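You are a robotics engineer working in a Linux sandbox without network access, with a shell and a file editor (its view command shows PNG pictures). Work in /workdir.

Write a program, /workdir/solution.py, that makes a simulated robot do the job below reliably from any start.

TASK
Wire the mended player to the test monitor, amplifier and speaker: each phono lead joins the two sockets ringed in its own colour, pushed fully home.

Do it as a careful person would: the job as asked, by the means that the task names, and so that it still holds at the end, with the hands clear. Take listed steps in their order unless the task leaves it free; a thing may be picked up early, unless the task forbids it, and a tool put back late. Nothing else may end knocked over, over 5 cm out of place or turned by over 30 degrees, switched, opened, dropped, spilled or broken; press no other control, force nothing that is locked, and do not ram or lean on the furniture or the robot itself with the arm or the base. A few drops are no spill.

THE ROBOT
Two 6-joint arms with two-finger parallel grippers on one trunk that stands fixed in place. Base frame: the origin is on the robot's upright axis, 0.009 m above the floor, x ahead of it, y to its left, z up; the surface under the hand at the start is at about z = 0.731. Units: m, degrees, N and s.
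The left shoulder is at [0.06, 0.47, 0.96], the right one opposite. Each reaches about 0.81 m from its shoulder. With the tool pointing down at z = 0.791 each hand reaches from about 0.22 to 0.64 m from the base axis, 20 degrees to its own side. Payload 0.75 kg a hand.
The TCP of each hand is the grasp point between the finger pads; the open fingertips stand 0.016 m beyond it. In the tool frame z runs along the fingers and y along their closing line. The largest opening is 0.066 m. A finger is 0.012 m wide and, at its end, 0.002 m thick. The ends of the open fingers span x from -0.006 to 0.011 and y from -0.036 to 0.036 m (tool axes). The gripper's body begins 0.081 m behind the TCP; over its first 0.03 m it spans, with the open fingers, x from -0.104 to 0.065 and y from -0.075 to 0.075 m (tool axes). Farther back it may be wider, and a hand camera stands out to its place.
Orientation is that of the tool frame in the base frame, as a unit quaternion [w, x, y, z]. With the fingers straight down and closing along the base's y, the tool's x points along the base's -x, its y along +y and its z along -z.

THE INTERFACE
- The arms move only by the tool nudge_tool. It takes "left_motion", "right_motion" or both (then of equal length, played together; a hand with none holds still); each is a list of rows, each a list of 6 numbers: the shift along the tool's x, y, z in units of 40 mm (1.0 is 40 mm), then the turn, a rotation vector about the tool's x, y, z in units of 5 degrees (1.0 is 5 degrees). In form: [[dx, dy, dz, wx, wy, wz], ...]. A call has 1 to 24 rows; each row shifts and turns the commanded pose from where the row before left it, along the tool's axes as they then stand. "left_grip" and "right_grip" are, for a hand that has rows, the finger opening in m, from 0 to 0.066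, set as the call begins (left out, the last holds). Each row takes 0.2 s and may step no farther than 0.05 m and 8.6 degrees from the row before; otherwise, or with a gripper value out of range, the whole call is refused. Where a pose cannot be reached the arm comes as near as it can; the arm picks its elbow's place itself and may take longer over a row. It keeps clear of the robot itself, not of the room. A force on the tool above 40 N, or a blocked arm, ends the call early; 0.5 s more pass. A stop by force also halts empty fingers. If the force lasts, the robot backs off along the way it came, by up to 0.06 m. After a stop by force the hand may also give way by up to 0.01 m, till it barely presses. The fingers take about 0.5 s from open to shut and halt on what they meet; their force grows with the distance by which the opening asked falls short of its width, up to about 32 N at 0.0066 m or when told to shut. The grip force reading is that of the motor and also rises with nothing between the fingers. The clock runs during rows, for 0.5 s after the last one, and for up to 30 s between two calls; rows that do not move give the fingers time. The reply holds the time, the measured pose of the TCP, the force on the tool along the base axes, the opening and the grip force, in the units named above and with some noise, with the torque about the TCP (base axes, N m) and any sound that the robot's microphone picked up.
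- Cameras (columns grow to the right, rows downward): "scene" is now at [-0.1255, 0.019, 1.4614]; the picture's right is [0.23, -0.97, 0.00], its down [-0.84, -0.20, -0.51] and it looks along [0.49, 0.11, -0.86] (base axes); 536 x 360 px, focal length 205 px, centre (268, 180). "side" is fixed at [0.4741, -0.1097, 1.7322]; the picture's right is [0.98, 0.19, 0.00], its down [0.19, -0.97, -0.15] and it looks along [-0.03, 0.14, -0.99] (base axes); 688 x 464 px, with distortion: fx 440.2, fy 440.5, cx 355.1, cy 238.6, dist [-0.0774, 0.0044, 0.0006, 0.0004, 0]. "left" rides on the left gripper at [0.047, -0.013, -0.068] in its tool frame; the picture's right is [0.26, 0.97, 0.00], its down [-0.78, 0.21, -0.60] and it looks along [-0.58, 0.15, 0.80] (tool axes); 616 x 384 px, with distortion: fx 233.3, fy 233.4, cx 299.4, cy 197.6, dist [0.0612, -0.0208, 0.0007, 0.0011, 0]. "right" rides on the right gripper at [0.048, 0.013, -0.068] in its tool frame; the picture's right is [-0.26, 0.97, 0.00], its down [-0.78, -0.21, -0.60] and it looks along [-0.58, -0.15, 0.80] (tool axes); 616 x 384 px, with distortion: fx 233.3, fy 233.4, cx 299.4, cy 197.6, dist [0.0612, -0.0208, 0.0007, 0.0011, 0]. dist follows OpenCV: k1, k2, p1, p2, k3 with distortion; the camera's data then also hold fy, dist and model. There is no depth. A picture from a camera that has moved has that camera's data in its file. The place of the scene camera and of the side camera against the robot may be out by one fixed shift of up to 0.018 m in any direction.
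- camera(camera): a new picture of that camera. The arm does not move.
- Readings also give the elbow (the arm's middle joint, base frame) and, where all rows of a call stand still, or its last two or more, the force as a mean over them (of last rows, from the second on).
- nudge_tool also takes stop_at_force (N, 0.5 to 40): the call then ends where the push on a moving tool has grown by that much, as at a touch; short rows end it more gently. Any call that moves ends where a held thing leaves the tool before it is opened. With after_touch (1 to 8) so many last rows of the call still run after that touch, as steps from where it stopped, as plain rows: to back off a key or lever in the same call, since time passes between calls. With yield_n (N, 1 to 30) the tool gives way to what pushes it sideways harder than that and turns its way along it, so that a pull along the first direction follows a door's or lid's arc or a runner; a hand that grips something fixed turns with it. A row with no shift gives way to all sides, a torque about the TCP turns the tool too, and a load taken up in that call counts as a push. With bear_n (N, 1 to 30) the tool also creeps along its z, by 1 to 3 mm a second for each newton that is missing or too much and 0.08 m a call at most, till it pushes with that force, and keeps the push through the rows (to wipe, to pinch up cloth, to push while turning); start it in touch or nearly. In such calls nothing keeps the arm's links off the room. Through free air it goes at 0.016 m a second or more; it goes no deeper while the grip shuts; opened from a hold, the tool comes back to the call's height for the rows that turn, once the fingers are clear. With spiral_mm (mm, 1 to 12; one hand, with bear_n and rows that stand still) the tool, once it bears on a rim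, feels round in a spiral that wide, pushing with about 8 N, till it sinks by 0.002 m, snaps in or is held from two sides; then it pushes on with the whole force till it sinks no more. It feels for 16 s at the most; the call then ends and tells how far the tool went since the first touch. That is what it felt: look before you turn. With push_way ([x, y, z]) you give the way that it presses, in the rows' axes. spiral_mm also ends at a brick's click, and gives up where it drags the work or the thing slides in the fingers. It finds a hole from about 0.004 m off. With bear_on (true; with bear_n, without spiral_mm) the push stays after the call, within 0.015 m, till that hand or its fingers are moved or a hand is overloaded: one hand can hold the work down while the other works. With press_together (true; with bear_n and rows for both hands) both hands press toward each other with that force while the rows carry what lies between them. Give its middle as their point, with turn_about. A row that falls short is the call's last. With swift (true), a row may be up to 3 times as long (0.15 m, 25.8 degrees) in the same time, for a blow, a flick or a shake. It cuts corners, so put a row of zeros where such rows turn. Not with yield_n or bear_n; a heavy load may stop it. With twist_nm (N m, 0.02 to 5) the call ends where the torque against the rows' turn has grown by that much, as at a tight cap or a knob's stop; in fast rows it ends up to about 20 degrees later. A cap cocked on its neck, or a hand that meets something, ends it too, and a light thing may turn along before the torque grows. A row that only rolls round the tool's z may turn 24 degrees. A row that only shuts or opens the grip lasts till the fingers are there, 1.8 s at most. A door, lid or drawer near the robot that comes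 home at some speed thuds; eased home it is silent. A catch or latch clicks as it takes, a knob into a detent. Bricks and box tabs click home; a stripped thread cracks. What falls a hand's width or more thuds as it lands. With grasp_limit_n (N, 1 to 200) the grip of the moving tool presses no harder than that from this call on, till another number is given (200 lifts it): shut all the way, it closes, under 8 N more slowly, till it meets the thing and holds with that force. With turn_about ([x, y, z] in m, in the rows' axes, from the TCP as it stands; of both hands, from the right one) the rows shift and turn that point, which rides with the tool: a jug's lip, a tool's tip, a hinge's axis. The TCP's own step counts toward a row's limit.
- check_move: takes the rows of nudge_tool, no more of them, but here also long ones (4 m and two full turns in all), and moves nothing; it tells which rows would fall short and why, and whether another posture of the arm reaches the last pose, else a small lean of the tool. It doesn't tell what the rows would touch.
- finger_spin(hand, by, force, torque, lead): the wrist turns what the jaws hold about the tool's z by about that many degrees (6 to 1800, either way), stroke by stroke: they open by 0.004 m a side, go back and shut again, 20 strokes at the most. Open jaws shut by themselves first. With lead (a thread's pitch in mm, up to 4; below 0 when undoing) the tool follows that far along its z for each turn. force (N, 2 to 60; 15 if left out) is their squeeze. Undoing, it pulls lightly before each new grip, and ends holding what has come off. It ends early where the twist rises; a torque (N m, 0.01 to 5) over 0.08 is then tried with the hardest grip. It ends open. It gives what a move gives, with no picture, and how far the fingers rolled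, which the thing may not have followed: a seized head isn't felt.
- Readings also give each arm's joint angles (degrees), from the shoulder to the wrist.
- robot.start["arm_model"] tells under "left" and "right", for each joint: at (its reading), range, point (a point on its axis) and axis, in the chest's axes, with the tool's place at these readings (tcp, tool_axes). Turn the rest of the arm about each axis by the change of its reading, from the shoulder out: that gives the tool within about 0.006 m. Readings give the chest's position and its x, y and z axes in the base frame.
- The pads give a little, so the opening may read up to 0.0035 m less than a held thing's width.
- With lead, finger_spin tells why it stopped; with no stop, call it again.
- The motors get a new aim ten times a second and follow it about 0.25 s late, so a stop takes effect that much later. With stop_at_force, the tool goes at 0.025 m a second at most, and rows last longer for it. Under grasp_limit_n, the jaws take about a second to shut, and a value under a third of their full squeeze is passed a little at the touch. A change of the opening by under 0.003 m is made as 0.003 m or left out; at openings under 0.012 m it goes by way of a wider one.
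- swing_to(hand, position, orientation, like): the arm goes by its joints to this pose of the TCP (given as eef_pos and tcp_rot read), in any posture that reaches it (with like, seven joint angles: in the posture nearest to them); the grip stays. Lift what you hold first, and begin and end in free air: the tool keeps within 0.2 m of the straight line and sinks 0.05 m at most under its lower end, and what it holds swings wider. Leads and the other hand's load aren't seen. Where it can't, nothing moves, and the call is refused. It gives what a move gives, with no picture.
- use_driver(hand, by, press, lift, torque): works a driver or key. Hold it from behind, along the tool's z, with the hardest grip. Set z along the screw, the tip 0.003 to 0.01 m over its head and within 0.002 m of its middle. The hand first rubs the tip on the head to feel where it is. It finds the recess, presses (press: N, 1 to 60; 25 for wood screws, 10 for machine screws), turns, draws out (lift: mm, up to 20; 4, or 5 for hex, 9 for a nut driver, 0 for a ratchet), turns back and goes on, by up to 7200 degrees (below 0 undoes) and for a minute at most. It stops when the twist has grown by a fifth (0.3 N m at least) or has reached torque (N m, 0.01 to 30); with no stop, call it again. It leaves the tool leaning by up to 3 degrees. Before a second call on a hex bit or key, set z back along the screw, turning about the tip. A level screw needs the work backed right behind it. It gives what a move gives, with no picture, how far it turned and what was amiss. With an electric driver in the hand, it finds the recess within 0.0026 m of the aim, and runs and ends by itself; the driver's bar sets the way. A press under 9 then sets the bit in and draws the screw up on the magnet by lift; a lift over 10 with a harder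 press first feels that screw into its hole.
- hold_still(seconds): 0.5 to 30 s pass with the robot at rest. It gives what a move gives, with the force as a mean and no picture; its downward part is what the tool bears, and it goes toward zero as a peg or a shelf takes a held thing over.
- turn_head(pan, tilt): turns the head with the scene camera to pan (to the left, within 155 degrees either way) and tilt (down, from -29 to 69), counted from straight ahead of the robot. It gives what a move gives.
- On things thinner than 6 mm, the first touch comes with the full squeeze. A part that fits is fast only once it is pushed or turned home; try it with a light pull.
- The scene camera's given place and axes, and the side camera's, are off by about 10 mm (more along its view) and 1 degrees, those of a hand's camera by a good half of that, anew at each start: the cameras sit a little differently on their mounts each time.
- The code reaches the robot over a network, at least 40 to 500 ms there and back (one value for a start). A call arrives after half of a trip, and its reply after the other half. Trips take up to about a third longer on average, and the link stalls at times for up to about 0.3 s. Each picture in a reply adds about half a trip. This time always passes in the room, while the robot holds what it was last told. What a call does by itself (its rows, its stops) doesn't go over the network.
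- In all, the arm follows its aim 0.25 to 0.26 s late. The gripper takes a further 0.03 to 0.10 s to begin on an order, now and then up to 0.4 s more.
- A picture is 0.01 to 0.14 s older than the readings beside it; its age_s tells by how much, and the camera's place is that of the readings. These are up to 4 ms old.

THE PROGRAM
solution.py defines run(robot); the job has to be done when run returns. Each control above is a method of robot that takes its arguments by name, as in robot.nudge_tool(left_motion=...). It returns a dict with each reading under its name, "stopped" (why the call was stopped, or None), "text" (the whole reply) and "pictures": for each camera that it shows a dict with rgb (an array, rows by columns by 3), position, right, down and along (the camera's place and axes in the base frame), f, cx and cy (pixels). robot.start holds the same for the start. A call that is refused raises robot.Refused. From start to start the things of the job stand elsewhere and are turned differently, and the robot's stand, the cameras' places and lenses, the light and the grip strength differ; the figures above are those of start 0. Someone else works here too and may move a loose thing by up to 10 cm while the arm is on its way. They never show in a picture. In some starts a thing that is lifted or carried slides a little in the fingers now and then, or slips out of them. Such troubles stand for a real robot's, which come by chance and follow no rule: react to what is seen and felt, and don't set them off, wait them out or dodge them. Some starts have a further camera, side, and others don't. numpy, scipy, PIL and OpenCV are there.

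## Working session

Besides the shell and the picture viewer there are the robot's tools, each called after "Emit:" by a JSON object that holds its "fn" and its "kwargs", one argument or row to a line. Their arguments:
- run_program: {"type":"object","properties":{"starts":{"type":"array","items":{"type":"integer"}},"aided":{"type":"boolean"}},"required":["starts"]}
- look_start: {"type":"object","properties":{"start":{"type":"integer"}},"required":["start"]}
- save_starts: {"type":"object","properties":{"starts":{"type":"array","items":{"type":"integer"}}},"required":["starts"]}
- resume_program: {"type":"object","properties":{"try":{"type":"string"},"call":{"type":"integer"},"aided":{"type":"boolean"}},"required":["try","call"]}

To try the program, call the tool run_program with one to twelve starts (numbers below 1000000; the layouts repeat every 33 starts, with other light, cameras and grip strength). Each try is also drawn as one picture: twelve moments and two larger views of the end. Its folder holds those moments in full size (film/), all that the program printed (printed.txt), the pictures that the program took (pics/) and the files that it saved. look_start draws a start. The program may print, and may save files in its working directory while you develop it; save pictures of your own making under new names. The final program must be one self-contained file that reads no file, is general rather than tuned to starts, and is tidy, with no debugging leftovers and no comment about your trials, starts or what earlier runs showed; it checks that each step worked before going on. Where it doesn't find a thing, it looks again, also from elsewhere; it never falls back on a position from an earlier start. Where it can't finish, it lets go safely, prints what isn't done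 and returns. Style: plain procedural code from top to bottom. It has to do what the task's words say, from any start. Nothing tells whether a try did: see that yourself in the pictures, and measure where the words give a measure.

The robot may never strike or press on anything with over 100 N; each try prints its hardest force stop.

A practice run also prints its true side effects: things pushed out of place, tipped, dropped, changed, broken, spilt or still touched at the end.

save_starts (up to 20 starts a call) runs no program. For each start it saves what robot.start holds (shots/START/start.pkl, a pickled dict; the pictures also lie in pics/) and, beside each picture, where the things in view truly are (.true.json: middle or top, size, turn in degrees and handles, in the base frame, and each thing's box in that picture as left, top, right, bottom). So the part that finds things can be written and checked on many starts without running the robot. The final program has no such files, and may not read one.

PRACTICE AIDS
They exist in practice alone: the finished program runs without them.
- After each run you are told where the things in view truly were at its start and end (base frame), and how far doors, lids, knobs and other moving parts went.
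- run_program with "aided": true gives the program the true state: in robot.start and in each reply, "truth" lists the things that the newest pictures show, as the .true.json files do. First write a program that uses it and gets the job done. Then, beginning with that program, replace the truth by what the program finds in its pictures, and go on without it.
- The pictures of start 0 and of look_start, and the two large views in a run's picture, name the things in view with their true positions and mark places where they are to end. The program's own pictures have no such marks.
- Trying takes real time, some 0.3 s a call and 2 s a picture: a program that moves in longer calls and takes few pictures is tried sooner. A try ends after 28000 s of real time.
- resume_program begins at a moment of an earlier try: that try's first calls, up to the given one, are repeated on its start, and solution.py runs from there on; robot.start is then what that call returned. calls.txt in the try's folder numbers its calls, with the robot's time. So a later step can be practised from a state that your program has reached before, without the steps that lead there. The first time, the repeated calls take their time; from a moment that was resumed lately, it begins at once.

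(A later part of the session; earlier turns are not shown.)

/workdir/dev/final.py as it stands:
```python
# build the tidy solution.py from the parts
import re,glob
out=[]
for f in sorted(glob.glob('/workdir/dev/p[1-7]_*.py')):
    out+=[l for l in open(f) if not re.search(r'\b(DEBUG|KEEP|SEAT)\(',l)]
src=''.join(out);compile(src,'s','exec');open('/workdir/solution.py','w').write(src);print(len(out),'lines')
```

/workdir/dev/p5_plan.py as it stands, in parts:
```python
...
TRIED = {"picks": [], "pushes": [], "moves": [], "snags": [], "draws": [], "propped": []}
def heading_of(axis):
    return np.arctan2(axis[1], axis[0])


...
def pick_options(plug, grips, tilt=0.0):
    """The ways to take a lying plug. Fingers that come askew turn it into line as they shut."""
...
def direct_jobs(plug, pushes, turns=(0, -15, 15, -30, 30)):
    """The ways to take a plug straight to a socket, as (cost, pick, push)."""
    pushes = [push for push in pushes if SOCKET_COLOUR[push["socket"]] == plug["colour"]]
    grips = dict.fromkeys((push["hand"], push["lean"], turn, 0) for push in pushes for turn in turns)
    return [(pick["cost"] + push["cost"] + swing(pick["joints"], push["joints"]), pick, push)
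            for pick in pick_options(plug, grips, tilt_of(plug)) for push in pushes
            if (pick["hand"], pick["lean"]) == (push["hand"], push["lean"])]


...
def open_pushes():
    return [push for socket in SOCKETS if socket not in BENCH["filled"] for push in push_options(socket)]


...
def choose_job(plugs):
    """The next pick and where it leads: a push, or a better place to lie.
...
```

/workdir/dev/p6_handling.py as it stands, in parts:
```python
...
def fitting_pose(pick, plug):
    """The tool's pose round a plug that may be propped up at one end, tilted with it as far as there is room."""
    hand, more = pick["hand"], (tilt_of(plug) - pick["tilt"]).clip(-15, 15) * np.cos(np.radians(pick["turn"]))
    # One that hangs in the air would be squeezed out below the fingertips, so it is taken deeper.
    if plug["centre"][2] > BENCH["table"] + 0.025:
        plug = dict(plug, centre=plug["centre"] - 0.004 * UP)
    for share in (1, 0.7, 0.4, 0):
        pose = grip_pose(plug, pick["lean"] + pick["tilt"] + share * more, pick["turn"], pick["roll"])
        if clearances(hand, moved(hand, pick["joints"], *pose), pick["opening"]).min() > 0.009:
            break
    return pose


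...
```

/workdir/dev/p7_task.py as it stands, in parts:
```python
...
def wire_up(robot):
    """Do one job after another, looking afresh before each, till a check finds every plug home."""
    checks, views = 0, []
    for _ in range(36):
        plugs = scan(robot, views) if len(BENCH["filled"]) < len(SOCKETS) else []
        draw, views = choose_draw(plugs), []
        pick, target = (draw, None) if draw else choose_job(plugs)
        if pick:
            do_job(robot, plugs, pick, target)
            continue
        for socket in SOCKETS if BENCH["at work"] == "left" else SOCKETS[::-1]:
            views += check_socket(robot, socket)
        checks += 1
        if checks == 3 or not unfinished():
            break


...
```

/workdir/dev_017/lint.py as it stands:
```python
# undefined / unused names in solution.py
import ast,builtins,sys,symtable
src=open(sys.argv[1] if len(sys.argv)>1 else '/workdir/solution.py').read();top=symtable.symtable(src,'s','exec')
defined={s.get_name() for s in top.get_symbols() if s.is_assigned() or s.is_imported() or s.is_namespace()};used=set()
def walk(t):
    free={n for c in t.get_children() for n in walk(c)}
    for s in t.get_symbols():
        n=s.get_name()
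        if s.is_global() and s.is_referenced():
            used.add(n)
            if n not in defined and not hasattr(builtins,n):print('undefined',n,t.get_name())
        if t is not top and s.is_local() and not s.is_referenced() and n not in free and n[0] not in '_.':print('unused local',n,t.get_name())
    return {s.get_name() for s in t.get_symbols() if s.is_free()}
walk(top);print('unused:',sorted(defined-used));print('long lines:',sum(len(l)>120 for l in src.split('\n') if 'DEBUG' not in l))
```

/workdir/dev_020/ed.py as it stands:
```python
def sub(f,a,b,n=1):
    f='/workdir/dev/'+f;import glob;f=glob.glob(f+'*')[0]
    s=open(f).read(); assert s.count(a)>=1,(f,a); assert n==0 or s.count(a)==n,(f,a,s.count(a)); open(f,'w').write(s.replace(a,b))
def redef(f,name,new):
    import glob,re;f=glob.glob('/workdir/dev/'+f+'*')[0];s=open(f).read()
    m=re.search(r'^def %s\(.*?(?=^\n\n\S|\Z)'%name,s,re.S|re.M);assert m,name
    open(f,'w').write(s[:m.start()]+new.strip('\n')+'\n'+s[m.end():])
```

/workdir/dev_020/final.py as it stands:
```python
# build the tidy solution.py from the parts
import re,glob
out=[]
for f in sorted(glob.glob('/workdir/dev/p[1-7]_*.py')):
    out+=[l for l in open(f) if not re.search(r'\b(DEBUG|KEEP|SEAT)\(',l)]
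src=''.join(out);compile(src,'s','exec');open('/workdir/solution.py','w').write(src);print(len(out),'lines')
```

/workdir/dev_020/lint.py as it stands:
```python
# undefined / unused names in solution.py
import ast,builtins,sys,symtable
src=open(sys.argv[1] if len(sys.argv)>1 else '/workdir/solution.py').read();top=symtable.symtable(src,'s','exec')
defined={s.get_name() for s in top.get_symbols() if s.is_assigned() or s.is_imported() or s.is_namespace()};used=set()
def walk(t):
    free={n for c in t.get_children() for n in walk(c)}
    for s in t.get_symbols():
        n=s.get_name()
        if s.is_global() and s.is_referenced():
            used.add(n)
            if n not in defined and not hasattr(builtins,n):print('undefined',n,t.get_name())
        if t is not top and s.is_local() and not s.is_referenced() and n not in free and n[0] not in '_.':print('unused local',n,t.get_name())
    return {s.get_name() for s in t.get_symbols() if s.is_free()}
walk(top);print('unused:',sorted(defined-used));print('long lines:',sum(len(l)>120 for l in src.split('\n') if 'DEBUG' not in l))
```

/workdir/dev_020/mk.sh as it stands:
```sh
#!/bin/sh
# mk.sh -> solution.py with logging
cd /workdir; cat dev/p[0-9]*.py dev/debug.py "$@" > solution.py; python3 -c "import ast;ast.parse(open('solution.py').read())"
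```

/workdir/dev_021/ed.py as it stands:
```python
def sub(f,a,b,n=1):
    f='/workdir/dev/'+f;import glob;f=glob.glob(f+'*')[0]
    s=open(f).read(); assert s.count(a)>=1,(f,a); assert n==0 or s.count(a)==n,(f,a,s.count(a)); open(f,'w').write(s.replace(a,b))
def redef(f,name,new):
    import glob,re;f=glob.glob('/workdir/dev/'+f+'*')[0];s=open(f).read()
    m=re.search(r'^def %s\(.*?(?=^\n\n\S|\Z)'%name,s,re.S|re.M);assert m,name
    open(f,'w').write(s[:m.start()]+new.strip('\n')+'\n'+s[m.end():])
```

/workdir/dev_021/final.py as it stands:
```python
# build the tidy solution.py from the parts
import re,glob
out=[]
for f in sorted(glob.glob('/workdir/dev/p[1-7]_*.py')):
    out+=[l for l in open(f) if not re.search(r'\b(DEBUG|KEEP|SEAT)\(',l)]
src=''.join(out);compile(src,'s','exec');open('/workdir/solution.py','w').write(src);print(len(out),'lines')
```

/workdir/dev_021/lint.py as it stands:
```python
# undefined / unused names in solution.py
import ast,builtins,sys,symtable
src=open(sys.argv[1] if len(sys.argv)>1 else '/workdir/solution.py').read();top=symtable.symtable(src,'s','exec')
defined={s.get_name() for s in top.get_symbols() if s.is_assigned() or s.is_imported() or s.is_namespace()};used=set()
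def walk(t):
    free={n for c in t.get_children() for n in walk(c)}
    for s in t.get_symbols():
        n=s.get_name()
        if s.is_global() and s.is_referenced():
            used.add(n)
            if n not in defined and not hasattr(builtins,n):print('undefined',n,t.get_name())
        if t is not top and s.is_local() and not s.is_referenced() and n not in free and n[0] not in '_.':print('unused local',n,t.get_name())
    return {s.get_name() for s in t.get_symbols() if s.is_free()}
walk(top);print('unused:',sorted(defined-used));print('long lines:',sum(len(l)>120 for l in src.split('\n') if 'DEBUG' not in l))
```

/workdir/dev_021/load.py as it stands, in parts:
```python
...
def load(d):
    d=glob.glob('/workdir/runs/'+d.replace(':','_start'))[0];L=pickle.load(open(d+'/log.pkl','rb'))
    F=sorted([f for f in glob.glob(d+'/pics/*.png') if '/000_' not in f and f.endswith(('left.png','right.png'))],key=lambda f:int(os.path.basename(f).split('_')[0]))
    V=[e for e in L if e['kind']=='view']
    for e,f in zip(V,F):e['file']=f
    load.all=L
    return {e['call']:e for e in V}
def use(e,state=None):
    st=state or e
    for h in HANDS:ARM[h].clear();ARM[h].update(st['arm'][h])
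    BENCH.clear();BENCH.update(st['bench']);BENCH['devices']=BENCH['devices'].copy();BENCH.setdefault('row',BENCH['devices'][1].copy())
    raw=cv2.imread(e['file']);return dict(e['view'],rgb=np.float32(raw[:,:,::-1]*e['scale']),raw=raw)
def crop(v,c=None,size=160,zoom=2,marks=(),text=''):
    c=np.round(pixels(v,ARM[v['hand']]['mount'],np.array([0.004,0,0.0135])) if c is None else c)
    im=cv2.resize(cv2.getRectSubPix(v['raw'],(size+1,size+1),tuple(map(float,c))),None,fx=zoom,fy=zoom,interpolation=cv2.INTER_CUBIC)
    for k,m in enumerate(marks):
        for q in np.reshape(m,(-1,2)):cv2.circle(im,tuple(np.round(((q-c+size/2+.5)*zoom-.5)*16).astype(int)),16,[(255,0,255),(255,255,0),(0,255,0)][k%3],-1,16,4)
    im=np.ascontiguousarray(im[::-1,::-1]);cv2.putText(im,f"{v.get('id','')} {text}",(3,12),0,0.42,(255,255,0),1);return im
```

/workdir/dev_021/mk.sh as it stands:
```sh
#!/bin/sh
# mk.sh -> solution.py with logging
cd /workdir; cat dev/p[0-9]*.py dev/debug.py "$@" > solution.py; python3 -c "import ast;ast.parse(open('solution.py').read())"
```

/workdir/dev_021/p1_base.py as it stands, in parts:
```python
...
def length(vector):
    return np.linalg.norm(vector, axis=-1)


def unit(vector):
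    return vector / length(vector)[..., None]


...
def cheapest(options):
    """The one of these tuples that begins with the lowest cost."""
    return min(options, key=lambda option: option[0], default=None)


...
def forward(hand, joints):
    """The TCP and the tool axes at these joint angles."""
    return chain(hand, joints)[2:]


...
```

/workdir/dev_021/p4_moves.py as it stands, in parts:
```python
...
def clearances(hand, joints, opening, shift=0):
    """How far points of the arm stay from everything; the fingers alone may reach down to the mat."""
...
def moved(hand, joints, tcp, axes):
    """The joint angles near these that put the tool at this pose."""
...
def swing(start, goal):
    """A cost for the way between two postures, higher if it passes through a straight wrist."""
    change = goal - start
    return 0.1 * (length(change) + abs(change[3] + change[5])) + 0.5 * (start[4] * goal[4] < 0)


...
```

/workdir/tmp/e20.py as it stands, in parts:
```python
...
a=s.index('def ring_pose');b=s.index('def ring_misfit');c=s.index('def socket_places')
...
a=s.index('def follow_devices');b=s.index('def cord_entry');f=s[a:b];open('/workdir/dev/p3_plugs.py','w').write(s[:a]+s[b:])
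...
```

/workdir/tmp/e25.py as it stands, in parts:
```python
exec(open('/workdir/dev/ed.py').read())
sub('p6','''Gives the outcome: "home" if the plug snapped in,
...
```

```bash
cd /workdir && sh dev/brief.sh 024:110 170 | head -90; cat dev/brief.sh
```

```text
[26] !! None ["right hand out of reach, approached as far as the arm can: row 13 (row 13: the arm cant take that pose from this posture; short by 0.003 m and 1.0 degrees)
[93] ===== left 30/20/10 c1.5 (yellow, [430, -46], -108) -> DRAW
[169] device 1 [-10.6 -16.2 5.4] 6
[221] ===== right 43/0/0 c0.0 (blue, [337, -123], 125) -> right 43/None/12 c1.0 7
[277] pushed 22 3.808 22.855 [-18.6 -1.3 -5.7] home
[309] ===== right 43/0/0 c0.0 (blue, [374, -98], 122) -> right 43/None/0 c0.8 6
[377] pushed 22 5.604 19.081 [-18.6 -0.4 -0.4] home
[391] ===== right 43/-30/0 c0.9 (red, [460, -176], 71) -> right 43/None/0 c0.7 5
[448] pushed 18 -0.171 13.818 [-15. 1.2 -0.5] home
[463] ===== right 35/0/0 c0.0 (red, [418, -161], 71) -> right 35/None/0 c0.6 3
[535] pushed 31 3.14 19.164 [-26.6 -11.8 4.8] home
[550] ===== left 15/20/10 c1.6 (white, [442, 118], -87) -> left 15/0/0 c0.1 (white, [318, -12], 0)
[581] settle held back [ -6. 4.1 -14. ] 4.825
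[589] ===== right 35/30/0 c1.0 (white, [323, -19], -49) -> right 35/None/0 c0.6 4
[638] pushed 18 -0.548 11.467 [-15.4 -0.8 0.8] home
[648] ===== left 35/0/0 c0.0 (white, [400, 96], 20) -> left 35/None/-12 c1.2 2
[711] pushed 33 -8.821 13.473 [ -9.3 -11.9 -2.8] missed
[714] FAILED push
[727] ===== right 35/0/0 c0.4 (white, [332, 117], 69) -> right 35/None/12 c0.9 2
[791] pushed 27 0.988 13.203 [-19. -12.3 1.8] home
[806] ===== left 43/30/0 c0.7 (yellow, [364, 38], -126) -> left 43/None/0 c0.7 0
[861] pushed 14 -9.313 13.088 [-9.4 -4.1 -3.7] missed
[864] FAILED push
[882] ===== left 0/0/0 c0.1 (yellow, [425, 83], 91) -> left 0/0/0 c0.0 (yellow, [381, 213], 60)
[918] ===== left 43/0/0 c0.0 (yellow, [380, 215], 57) -> left 43/None/0 c1.1 0
[973] pushed 25 -0.049 21.165 [-17.2 -6.5 -2.3] home
[988] ===== left 27/0/0 c0.4 (yellow, [307, 74], 30) -> left 27/None/0 c0.9 1
[993] FAILED pick
[1047] ===== left 0/180/0 c0.0 (yellow, [311, 64], 7) -> left 0/180/0 c0.0 (yellow, [370, 92], 0)
[1074] ===== left 35/0/0 c0.0 (yellow, [356, 90], -12) -> left 35/None/0 c0.6 1
[1078] FAILED pick
[1132] ===== left 0/180/0 c0.0 (yellow, [356, 92], -4) -> left 0/180/0 c0.0 (yellow, [333, 49], 0)
[1173] ===== left 35/-15/0 c0.2 (yellow, [333, 57], 39) -> left 35/None/0 c0.6 1
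[1177] FAILED pick
[1231] ===== left 30/0/0 c0.0 (yellow, [333, 52], 29) -> left 30/0/0 c0.0 (yellow, [369, 112], 30)
[1260] ===== left 35/0/0 c0.0 (yellow, [351, 105], -15) -> left 35/None/0 c0.6 1
[1264] FAILED pick
[1318] ===== left 15/180/0 c0.0 (yellow, [352, 107], -10) -> left 15/180/0 c0.0 (yellow, [332, 69], 0)
[1369] ===== left 35/0/0 c0.0 (yellow, [329, 71], 31) -> left 35/None/0 c0.6 1
[1373] FAILED pick
[1427] ===== left 0/180/0 c0.0 (yellow, [330, 70], 30) -> left 0/180/0 c0.0 (yellow, [347, 130], 30)
[1456] ===== left 35/0/0 c0.0 (yellow, [330, 120], -25) -> left 35/None/0 c0.6 1
[1457] !! None ["left hand out of reach, approached as far as the arm can: row 14 (row 14: the arm cant take that pose from this posture; short by 0.008 m and 3.0 degrees
[1459] !! None ["left hand out of reach, approached as far as the arm can: row 1 (row 1: the arm cant take that pose from this posture; short by 0.009 m and 2.0 degrees)"
[1463] FAILED pick
[1517] ===== left 0/180/0 c0.0 (yellow, [333, 126], -4) -> left 0/180/0 c0.0 (yellow, [384, 173], 0)
[1546] ===== left 43/0/0 c0.0 (yellow, [370, 166], -48) -> left 43/None/0 c0.7 1
[1549] FAILED pick
[1602] ===== left 27/-15/0 c0.6 (yellow, [368, 172], -39) -> left 27/None/0 c0.9 1
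[1604] !! None ["left hand out of reach, approached as far as the arm can: row 12 (row 12: the arm cant take that pose from this posture; short by 0.007 m and 1.0 degrees
[1665] pushed 22 11.576 4.548 [-4.8 -1.3 -3.8] tipped
[1669] FAILED push
[1682] device 1 [ 8.4 13.2 -3.5] 1
[1687] ===== left 35/-15/0 c0.7 (yellow, [338, 27], 45) -> left 35/None/0 c0.6 1
[1692] FAILED pick
[1736] resync
[1747] ===== left 27/-30/0 c0.7 (yellow, [337, 23], 33) -> left 27/None/0 c1.3 1
[1815] pushed 36 7.662 16.72 [-18.4 -1.3 -1.9] home
[1841] RESULT {7: home, 6: home, 5: home, 3: home, 4: home, 2: home, 0: home, 1: home}
[1841] cpu 388.906
#!/bin/sh
# brief.sh RUN:START
grep -E "=====|FAILED|pushed|RESULT|Trace|Error|route|off posture|neck|badly|!! [^N]|out of reach|cpu|thud|snag|device|resync|held back" /workdir/runs/$(echo $1 | sed 's/:/_start/')/printed.txt | sed -E 's/ q\[[^]]*\]//g; s/ +/ /g; s/\.0([],])/\1/g' | tr -d "'" | cut -c1-${2:-130}
```

```bash
cd /workdir && grep -n "search\|scan " runs/024_start110/printed.txt | tail -22 | cut -c1-200; cat > tmp/e1.py <<'EOF'
exec(open('/workdir/dev/load.py').read())
import re
E=load('024:110')
txt=open('/workdir/runs/024_start110/printed.txt').read()
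for m in re.finditer(r'\[(\d+)\]\s+search yellow \[([^]]*)\] \[([^]]*)\]',txt):
    call=int(m.group(1)); c=np.array(m.group(2).split(),float)/1000; a=unit(np.array(m.group(3).split(),float))
    k=max(i for i in E if i<=call); use(E[k])
    plug=dict(colour='yellow',centre=c,axis=a,awkward=True)
    pushes=[p for p in open_pushes()]
    t0=tilt_of(plug); out=[]
    old=tilt_of
    for red in (0,8,14,t0):
        tilt_of=lambda p,red=red:t0-red
        j=cheapest(direct_jobs(plug,pushes)); out.append((round(float(j[0]),1),j[1]['hand'][0],j[1]['lean'],j[1]['turn']) if j else None)
    tilt_of=old
    print(call,c*1000,round(heading_of(a)*57.3),round(t0),out)
EOF
python3 tmp/e1.py
```

```text
321:[1427] scan 1 of 1 y(330,70,30 c1.0 A)
331:[1456] scan 1 of 1 y(330,120,-25 c0.9)
337:[1492]  search yellow [332.8 126.  749.8] [ 0.9 -0.1  0.5] 8.422 0.917 [0.06, 0.08, 0.08]
338:[1492]  search yellow [ 207.3 -195.2  774.6] [ 0.6 -0.4  0.7] 3.957 0.345 [0.01, 0.3, 0.01]
339:[1492]  search yellow [ 183.4 -184.1  746.3] [ 0.2 -1.   0.1] 3.0 0.333 [0.01, 0.01, 0.01]
340:[1492]  search yellow [ 181.1 -257.4  737.5] [0.6 0.1 0.8] 3.0 0.345 [0.18, 0.01, 0.01]
341:[1517]  search yellow [332.8 126.  749.8] [ 0.9 -0.1  0.5] 13.391 0.917 [0.06, 0.08, 0.08]
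342:[1517] scan 1 of 1 y(333,126,-4 A)
352:[1546] scan 1 of 1 y(370,166,-48 c0.6)
356:[1577]  search yellow [367.9 172.1 749.3] [-0.7  0.6 -0.5] 7.0 0.905 [0.0, 0.0, 0.2]
357:[1577]  search yellow [ 195.6 -217.9  757.8] [ 0.6 -0.2  0.8] 3.074 0.321 [0.0, 0.17, 0.01]
358:[1577]  search yellow [ 184.3 -183.4  747.6] [ 0.2 -1.   0.1] 3.0 0.333 [0.01, 0.01, 0.01]
359:[1577]  search yellow [ 167.5 -184.2  757.7] [-0.6 -0.4 -0.7] 3.0 0.152 [0.1, 0.01, 0.01]
360:[1602]  search yellow [367.9 171.9 749.9] [ 0.7 -0.5  0.5] 13.0 0.948 [0.05, 0.08, 0.07]
361:[1602] scan 1 of 1 y(368,172,-39 c1.0 A)
380:[1687] scan 1 of 1 y(338,27,45 c0.3)
384:[1721]  search yellow [337.4  23.4 743.5] [0.8 0.5 0.3] 8.344 0.958 [0.07, 0.08, 0.12]
385:[1721]  search yellow [ 179.  -193.8  737.8] [-0.5 -0.5 -0.7] 3.0 0.333 [0.33, 0.01, 0.01]
386:[1721]  search yellow [ 150.3 -176.8  740. ] [ 0.2 -1.   0.2] 3.0 0.202 [0.26, 0.24, 0.01]
387:[1721]  search yellow [ 177.5 -180.1  769.1] [ 0.4 -0.7  0.5] 3.0 0.156 [0.01, 0.01, 0.01]
389:[1747]  search yellow [337.3  23.4 743.5] [0.8 0.5 0.3] 14.344 0.979 [0.07, 0.08, 0.09]
390:[1747] scan 1 of 1 y(337,23,33 A)
1022 [310.5  64.  748.5] 6 24 [None, None, (3.0, 'l', 27, 15), (1.0, 'l', 27, 0)]
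1022 [ 177.6 -187.2  736.8] -171 -53 [None, None, None, None]
1022 [ 159.3 -170.5  749.3] -63 29 [None, None, None, None]
1022 [ 195.  -202.8  759.6] -135 -45 [None, None, None, (5.5, 'r', 43, -30)]
1047 [310.8  64.1 748.7] 6 29 [None, None, None, (1.0, 'l', 27, 0)]
1107 [356.   92.  750.1] -6 29 [None, (1.1, 'l', 27, 0), (0.7, 'l', 35, 0), (0.7, 'l', 35, 0)]
1107 [ 198.  -208.5  763.3] -9 53 [None, None, None, None]
1107 [ 189.7 -196.6  753.3] -77 12 [None, None, None, None]
1107 [ 186.4 -261.6  752.5] 180 45 [None, None, (4.2, 'r', 27, 0), (4.8, 'r', 43, 0)]
1132 [356.2  92.1 749.6] -6 29 [None, (1.1, 'l', 27, 0), (0.7, 'l', 35, 0), (0.7, 'l', 35, 0)]
1206 [332.7  52.1 749. ] 27 29 [(4.6, 'r', 27, 30), (2.4, 'l', 27, 15), (1.2, 'l', 27, 0), (0.7, 'l', 35, 0)]
1206 [ 176.3 -183.8  735.7] -171 -53 [None, None, None, None]
1206 [ 173.8 -163.9  765.4] -45 40 [None, None, None, None]
1206 [ 166.6 -192.4  757.1] -84 11 [None, None, None, None]
1231 [332.8  52.1 749.1] 27 29 [(4.6, 'r', 27, 30), (2.4, 'l', 27, 15), (1.2, 'l', 27, 0), (0.7, 'l', 35, 0)]
1293 [351.7 106.5 749.4] -13 28 [None, (1.1, 'l', 27, 0), (0.8, 'l', 35, 0), (0.7, 'l', 35, 0)]
1293 [ 198.6 -201.7  794.5] -108 -18 [None, None, None, None]
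1293 [ 202.6 -201.7  770.6] -141 -51 [None, None, None, (5.5, 'r', 35, -30)]
1293 [ 189.5 -293.3  744.8] -72 18 [None, None, None, None]
1318 [351.9 106.5 749.2] -13 28 [(4.2, 'l', 27, -30), (1.1, 'l', 27, 0), (0.8, 'l', 35, 0), (0.7, 'l', 35, 0)]
1402 [329.6  70.  748.8] 27 29 [(5.2, 'r', 27, 30), (2.8, 'l', 27, 15), (1.1, 'l', 27, 0), (0.7, 'l', 35, 0)]
1402 [ 193.9 -190.6  760.1] -79 6 [None, None, None, None]
1402 [ 184.4 -171.2  748.9] -84 6 [None, None, None, None]
1402 [ 168.  -284.   743.4] 0 -45 [None, None, None, None]
1427 [329.6  70.1 749.9] 27 29 [(5.2, 'r', 27, 30), (2.7, 'l', 27, 15), (1.1, 'l', 27, 0), (0.7, 'l', 35, 0)]
1492 [332.8 126.  749.8] -6 29 [None, (2.2, 'l', 27, -30), (1.1, 'l', 27, 0), (0.7, 'l', 35, 0)]
1492 [ 207.3 -195.2  774.6] -34 44 [None, None, None, None]
1492 [ 183.4 -184.1  746.3] -79 6 [None, None, None, None]
1492 [ 181.1 -257.4  737.5] 9 53 [None, None, None, None]
1517 [332.8 126.  749.8] -6 29 [None, (2.2, 'l', 27, -30), (1.1, 'l', 27, 0), (0.7, 'l', 35, 0)]
1577 [367.9 172.1 749.3] 139 -28 [(2.1, 'l', 27, -30), (1.8, 'l', 35, -30), (1.7, 'l', 35, -30), (3.0, 'l', 27, -30)]
1577 [ 195.6 -217.9  757.8] -18 52 [None, None, None, None]
1577 [ 184.3 -183.4  747.6] -79 6 [None, None, None, None]
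1577 [ 167.5 -184.2  757.7] -146 -44 [None, None, None, None]
1602 [367.9 171.9 749.9] -36 30 [(2.1, 'l', 27, -15), (1.3, 'l', 27, 0), (0.9, 'l', 35, 0), (1.0, 'l', 43, 0)]
1721 [337.4  23.4 743.5] 32 18 [(1.8, 'l', 27, -30), (1.4, 'l', 27, -15), (1.1, 'l', 35, -15), (1.0, 'l', 35, -15)]
1721 [ 179.  -193.8  737.8] -135 -45 [None, None, None, None]
1721 [ 150.3 -176.8  740. ] -79 11 [None, None, None, None]
1721 [ 177.5 -180.1  769.1] -60 32 [None, None, None, None]
1747 [337.3  23.4 743.5] 32 18 [(1.8, 'l', 27, -30), (1.4, 'l', 27, -15), (1.1, 'l', 35, -15), (1.0, 'l', 35, -15)]
```

```bash
cd /workdir && sed -n 362,380p runs/024_start110/printed.txt | cut -c1-220; cat tmp/t93.py | head -30; grep -l "tipped" runs/0{17,19,20,24}_start*/printed.txt | while read f; do echo $f; grep -A1 "pushed.*tipped" $f | cut -c1-140; done
```

```text
[1602] ===== left 27/-15/0 c0.6 q[-37  36 139  18 -52  -2] ('yellow', [368.0, 172.0], -39) -> left 27/None/0 c0.9 q[ -51   44   80 -147  -47   98] 1
[1604]   !! None ["left hand out of reach, approached as far as the arm can: row 12 (row 12: the arm can't take that pose from this posture; short by 0.007 m and 1.0 degrees)"]
[1608]  look 0 [ 0.2  0.1 -0.3] 16.449 [ 0.4 -1.  -1.7] 0.938 0.938 0.395 0.028
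[1612]  look 0 [ 0.4 -0.3 -0.2] 16.229 [-0.2  0.2  0.4] 0.812 0.875 0.376 0.024
[1614]  at 0.013 [ 0.2 -0.5  0.2] [-2.1  1.7  4.5]
[1616]  at 0 [0.3 0.5 0.6] [-2.3  0.8  2.6]
[1617]  look 0 [-0.5  0.5  0.3] 16.544 [ 0.1  0.1 -0. ] 0.875 0.875 0.264 0.024
[1617]  at 0 [0.7 0.5 0. ] [-2.3  0.8  2.6]
[1618]  shut 10.9 [-1.6  1.   3.5]
[1620]  held [ 0.6 -0.2  0. ] [ 0.3 -1.4  0.5] 0.727 0.781 7
[1636]  ring [-0.9  0.2  0.4] 39 2
[1639]  held [0.4 0.4 0.1] [0.9 1.5 1.8] 0.696 1.028 7
[1641]  ring [-0.5  0.2  0.1]
[1665]  pushed 22 11.576 4.548 [-4.8 -1.3 -3.8] tipped
[1667]  held [-0.5 -0.1 -0.3] [0.3 0.1 0.6] 0.364 1.163 7
[1668]  missed
[1669] FAILED push
[1682] device 1 [ 8.4 13.2 -3.5] 1
[1687] scan 1 of 1 y(338,27,45 c0.3)
exec(open('dev/load.py').read())
T=[]
for a in sys.argv[1:]:
    r,ids=a.split('=');E=load(r)
    for i in map(int,ids.split(',')):
        v=use(E[i]);im=np.ascontiguousarray(v['raw'][::-1,::-1]);cv2.putText(im,f'{r} {i}',(3,14),0,0.5,(255,255,0),1);T.append(im)
T+=[0*T[0]]*(len(T)%2)
cv2.imwrite('tmp/a.png',np.vstack([np.hstack(T[i:i+2]) for i in range(0,len(T),2)]))
runs/017_start7/printed.txt
[689]  pushed 28 21.371 5.482 [-8.5  5.3 -2.8] tipped
[691]  held [-1.1  0.7 -1.8] [ -5.5  -0.3 -10.2] 0.455 0.592 7
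runs/020_start73/printed.txt
[695]  pushed 22 12.016 4.474 [-5.6 -0.6 -0.5] tipped
[697]  held [-0.3 -0.  -0. ] [0.5 0.  0.7] 0.333 0.764 7
runs/020_start74/printed.txt
[682]  pushed 34 1.603 18.7 [-15.3  -5.4  -1.7] tipped
[684]  held [-3.9  0.9 -3.5] [-1.1  0.5 -0.8] 0.679 -0.512 7
runs/020_start77/printed.txt
[1227]  pushed 46 35.641 12.515 [-10.6   0.2  -7.3] tipped
[1229]  held [ 2.  -0.4  1.2] [3.9 0.1 4. ] 0.1 0.341 7
runs/024_start1034/printed.txt
[772]  pushed 30 17.879 7.499 [-9.3 -1.1 -0.8] tipped
[774]  held [-0.4  0.3 -0.5] [ -3.4  -0.1 -15.6] 0.476 0.839 7
runs/024_start110/printed.txt
[1665]  pushed 22 11.576 4.548 [-4.8 -1.3 -3.8] tipped
[1667]  held [-0.5 -0.1 -0.3] [0.3 0.1 0.6] 0.364 1.163 7
runs/024_start143/printed.txt
[823]  pushed 26 16.116 6.289 [-7.8  2.  -4.1] tipped
[825]  held [-2.4  0.3 -2.6] [ -7.1   0.3 -13.9] 0.619 0.542 7
```

```bash
cd /workdir && rm -f tmp/a.png && cat > tmp/e2.py <<'EOF'
exec(open('dev/load.py').read())
T=[]
for r,i in (('017:7',691),('020:73',697),('020:74',684),('020:77',1229),('024:1034',774),('024:110',1667),('024:143',825)):
    E=load(r); ks=sorted(E); j=min(ks,key=lambda k:abs(k-i)); n=ks.index(j)
    col=[]
    for k in ks[n-1:n+2]:
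        v=use(E[k]); col.append(crop(v,size=110,zoom=2,text=f'{r} {k}'))
    T.append(np.vstack(col))
cv2.imwrite('tmp/a.png',np.hstack(T))
EOF
python3 tmp/e2.py; for a in 017_start7:689 020_start73:695 020_start74:682 020_start77:1227 024_start1034:772 024_start143:823; do d=${a%%:*}; echo == $d; grep -A14 "pushed.*tipped" runs/$d/printed.txt | grep -E "pushed|socket|check|regrip|missed|device" | cut -c1-130; done
```

```text
== 017_start7
[689]  pushed 28 21.371 5.482 [-8.5  5.3 -2.8] tipped
[694]  socket 1 [ 1.3 14.6  0.2] -5.014 31 proud -2.867 0.625 TRUE [-5.7 -3.4  2.5] tilt 83
[698]  socket 1 [1.1 1.  0.7] -0.0 29 proud 1.031 0.875 TRUE [-5.7 -3.4  2.5] tilt 83
[698]  check 1 -50 filled
[701]  socket 1 [-1.8 -1.   0.4] -0.282 35 proud -2.365 0.625 TRUE [-5.7 -3.4  2.5] tilt 83
[705]  regrip 10.8
[740]  pushed 32 3.519 22.986 [ 1.7 -3.1 -1.3] stuck
[744]  socket 1 [-0.4  0.   0.9] 0.289 35 proud -0.697 0.594 TRUE [-3.8 -1.2  1.5] tilt 87
== 020_start73
[695]  pushed 22 12.016 4.474 [-5.6 -0.6 -0.5] tipped
[698]  missed
== 020_start74
[682]  pushed 34 1.603 18.7 [-15.3  -5.4  -1.7] tipped
[685]  missed
== 020_start77
[1227]  pushed 46 35.641 12.515 [-10.6   0.2  -7.3] tipped
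[1230]  missed
[1293] device 1 [11.5 11.  -5.7] 1
== 024_start1034
[772]  pushed 30 17.879 7.499 [-9.3 -1.1 -0.8] tipped
[775]  missed
[790] device 1 [12.8 14.7 -4.7] 1
== 024_start143
[823]  pushed 26 16.116 6.289 [-7.8  2.  -4.1] tipped
[828]  socket 1 [ 0.3 14.2  1.5] -3.474 29 proud 3.882 0.656 TRUE [-4.2 -2.2  0.5] tilt 89
[832]  socket 1 [1.8 3.1 1.1] -0.0 29 proud 3.205 0.844 TRUE [-4.2 -2.2  0.5] tilt 89
[832]  check 1 -50 filled
[835]  socket 1 [-0.6 -2.6  0.6] -1.34 35 proud 2.214 0.688 TRUE [-4.2 -2.2  0.5] tilt 89
[841]  regrip 11.0
[862]  pushed 20 1.2 12.96 [-12.4  -6.8  -2.7] home
[866]  socket 1 [-0.5 -0.   0.8] -0.995 26 proud -2.022 0.531 TRUE [-0.1 -1.5  0.5] tilt 89
```

View /workdir/tmp/a.png

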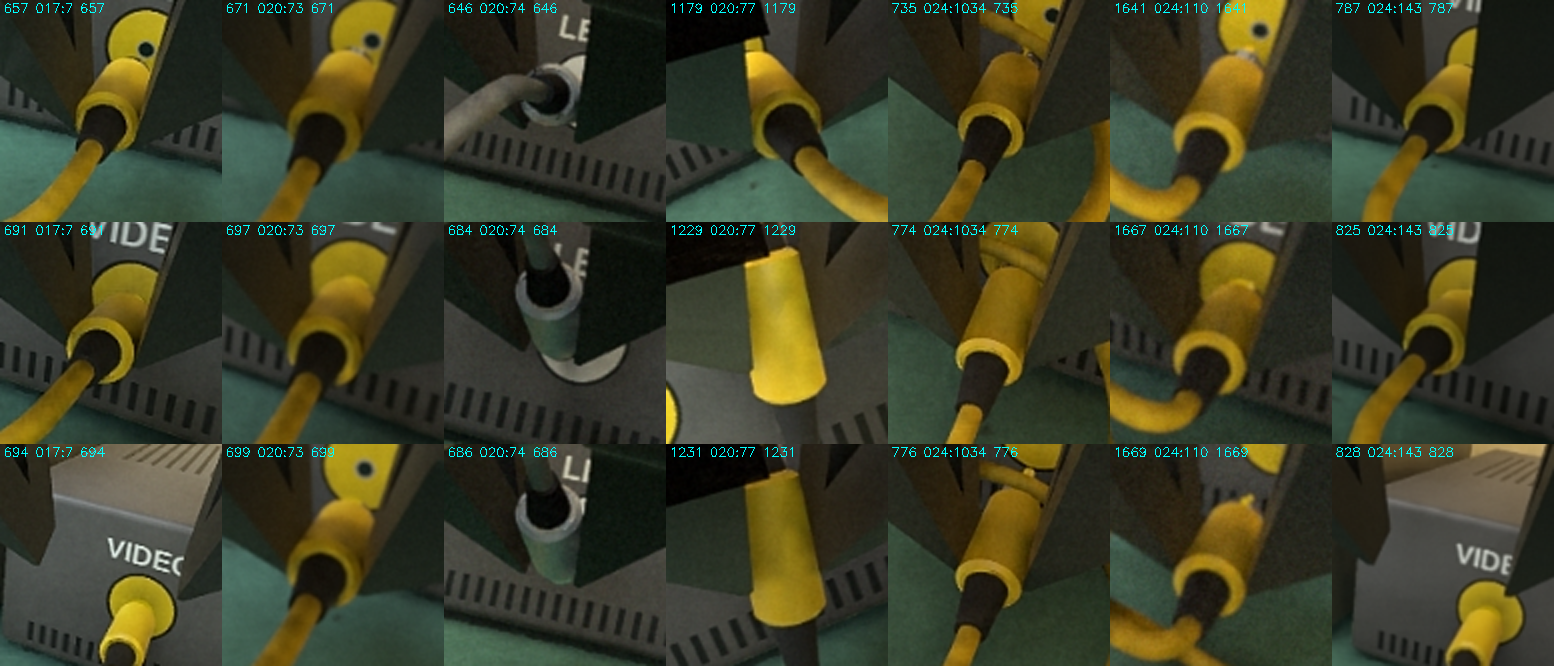

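```bash
cd /workdir && cp -r dev dev_024 && python3 - <<'EOF'
exec(open('/workdir/dev/ed.py').read())
sub('p5','''    """The ways to take a plug straight to a socket, as (cost, pick, push)."""
''','''    """The ways to take a plug straight to a socket, as (cost, pick, push).

    The fingers follow most of a propped plug's tilt, and the push makes up for the rest."""
''')
sub('p5','pick_options(plug, grips, tilt_of(plug))','pick_options(plug, grips, 0.7 * tilt_of(plug))')
sub('p6','''        if clearances(hand, moved(hand, pick["joints"], *pose), pick["opening"]).min() > 0.009:
            break
''','''        joints = moved(hand, pick["joints"], *pose)
        if (clearances(hand, joints, pick["opening"]).min() > 0.009 and swing(pick["joints"], joints) < 0.1
                and length(forward(hand, joints)[0] - pose[0]) < 0.0005):
            break
''')
sub('p7','for _ in range(36):','for _ in range(44):')
EOF
sh dev/mk.sh && cat > tmp/e3.py <<'EOF'
exec(open('/workdir/dev/load.py').read())
import re
E=load('024:110')
txt=open('/workdir/runs/024_start110/printed.txt').read()
for m in re.finditer(r'\[(\d+)\]\s+search yellow \[([^]]*)\] \[([^]]*)\]',txt):
    call=int(m.group(1)); c=np.array(m.group(2).split(),float)/1000; a=unit(np.array(m.group(3).split(),float))
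    if c[0]<0.25: continue
    k=max(i for i in E if i<=call); use(E[k])
    for sgn in (1,-1):
        plug=dict(colour='yellow',centre=c,axis=a*[1,1,sgn],awkward=True,crowded=0)
        TRIED['propped']=['yellow']
        pick,t=choose_job([plug])
        pose=fitting_pose(pick,plug)
        lean=np.degrees(np.arccos(-pose[1][2,2]))
        print(call,round(tilt_of(plug)),pick['hand'],pick['lean'],pick['turn'],round(pick['tilt']),'fit lean %.0f'%lean,'socket' in t,end=' | ')
    print()
EOF
python3 tmp/e3.py
```

```text
Traceback (most recent call last):
  File "/workdir/tmp/e3.py", line 12, in <module>
    pick,t=choose_job([plug])
           ~~~~~~~~~~^^^^^^^^
  File "<string>", line 208, in choose_job
  File "<string>", line 115, in free_spot
KeyError: 'clutter'
```

```bash
cd /workdir && sed -i "s/use(E\[k\])$/use(E[k]); BENCH['clutter']=np.zeros((0,3))/" tmp/e3.py && python3 tmp/e3.py
```

```text
1022 24 left 0 0 0 fit lean 15 False | 1022 -24 left 35 0 -17 fit lean 11 True | 
1047 29 left 0 0 0 fit lean 15 False | 1047 -29 left 35 0 -20 fit lean 6 True | 
1107 29 left 27 0 20 fit lean 51 True | 1107 -29 left 35 0 -20 fit lean 6 True | 
1132 29 left 27 0 20 fit lean 51 True | 1132 -29 left 35 0 -20 fit lean 6 True | 
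1206 29 left 27 15 20 fit lean 51 True | 1206 -29 left 35 0 -20 fit lean 6 True | 
1231 29 left 27 15 20 fit lean 51 True | 1231 -29 left 35 0 -20 fit lean 6 True | 
1293 28 left 27 0 20 fit lean 50 True | 1293 -28 left 35 0 -20 fit lean 7 True | 
1318 28 left 27 0 20 fit lean 50 True | 1318 -28 left 35 0 -20 fit lean 7 True | 
1402 29 left 27 15 20 fit lean 51 True | 1402 -29 left 35 0 -20 fit lean 6 True | 
1427 29 left 27 15 20 fit lean 51 True | 1427 -29 left 35 0 -20 fit lean 6 True | 
1492 29 left 27 -30 20 fit lean 50 True | 1492 -29 left 35 0 -20 fit lean 6 True | 
1517 29 left 27 -30 20 fit lean 50 True | 1517 -29 left 35 0 -20 fit lean 6 True | 
1577 -28 left 35 -30 -20 fit lean 8 True | 1577 28 left 0 180 0 fit lean 15 False | 
1602 30 left 27 0 21 fit lean 54 True | 1602 -30 left 35 0 -21 fit lean 5 True | 
1721 18 left 27 -15 12 fit lean 44 True | 1721 -18 left 35 -15 -12 fit lean 18 True | 
1747 18 left 27 -15 12 fit lean 44 True | 1747 -18 left 35 -15 -12 fit lean 18 True | 
```

```bash
cd /workdir && python3 dev/final.py && python3 dev/lint.py | grep -v "unused local"; wc -l solution.py; grep -n "DEBUG\|KEEP\|truth\|SEAT(" solution.py | head; cp solution.py solution_025.py
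```

```text
1826 lines
unused: ['run']
long lines: 0
1826 solution.py
```

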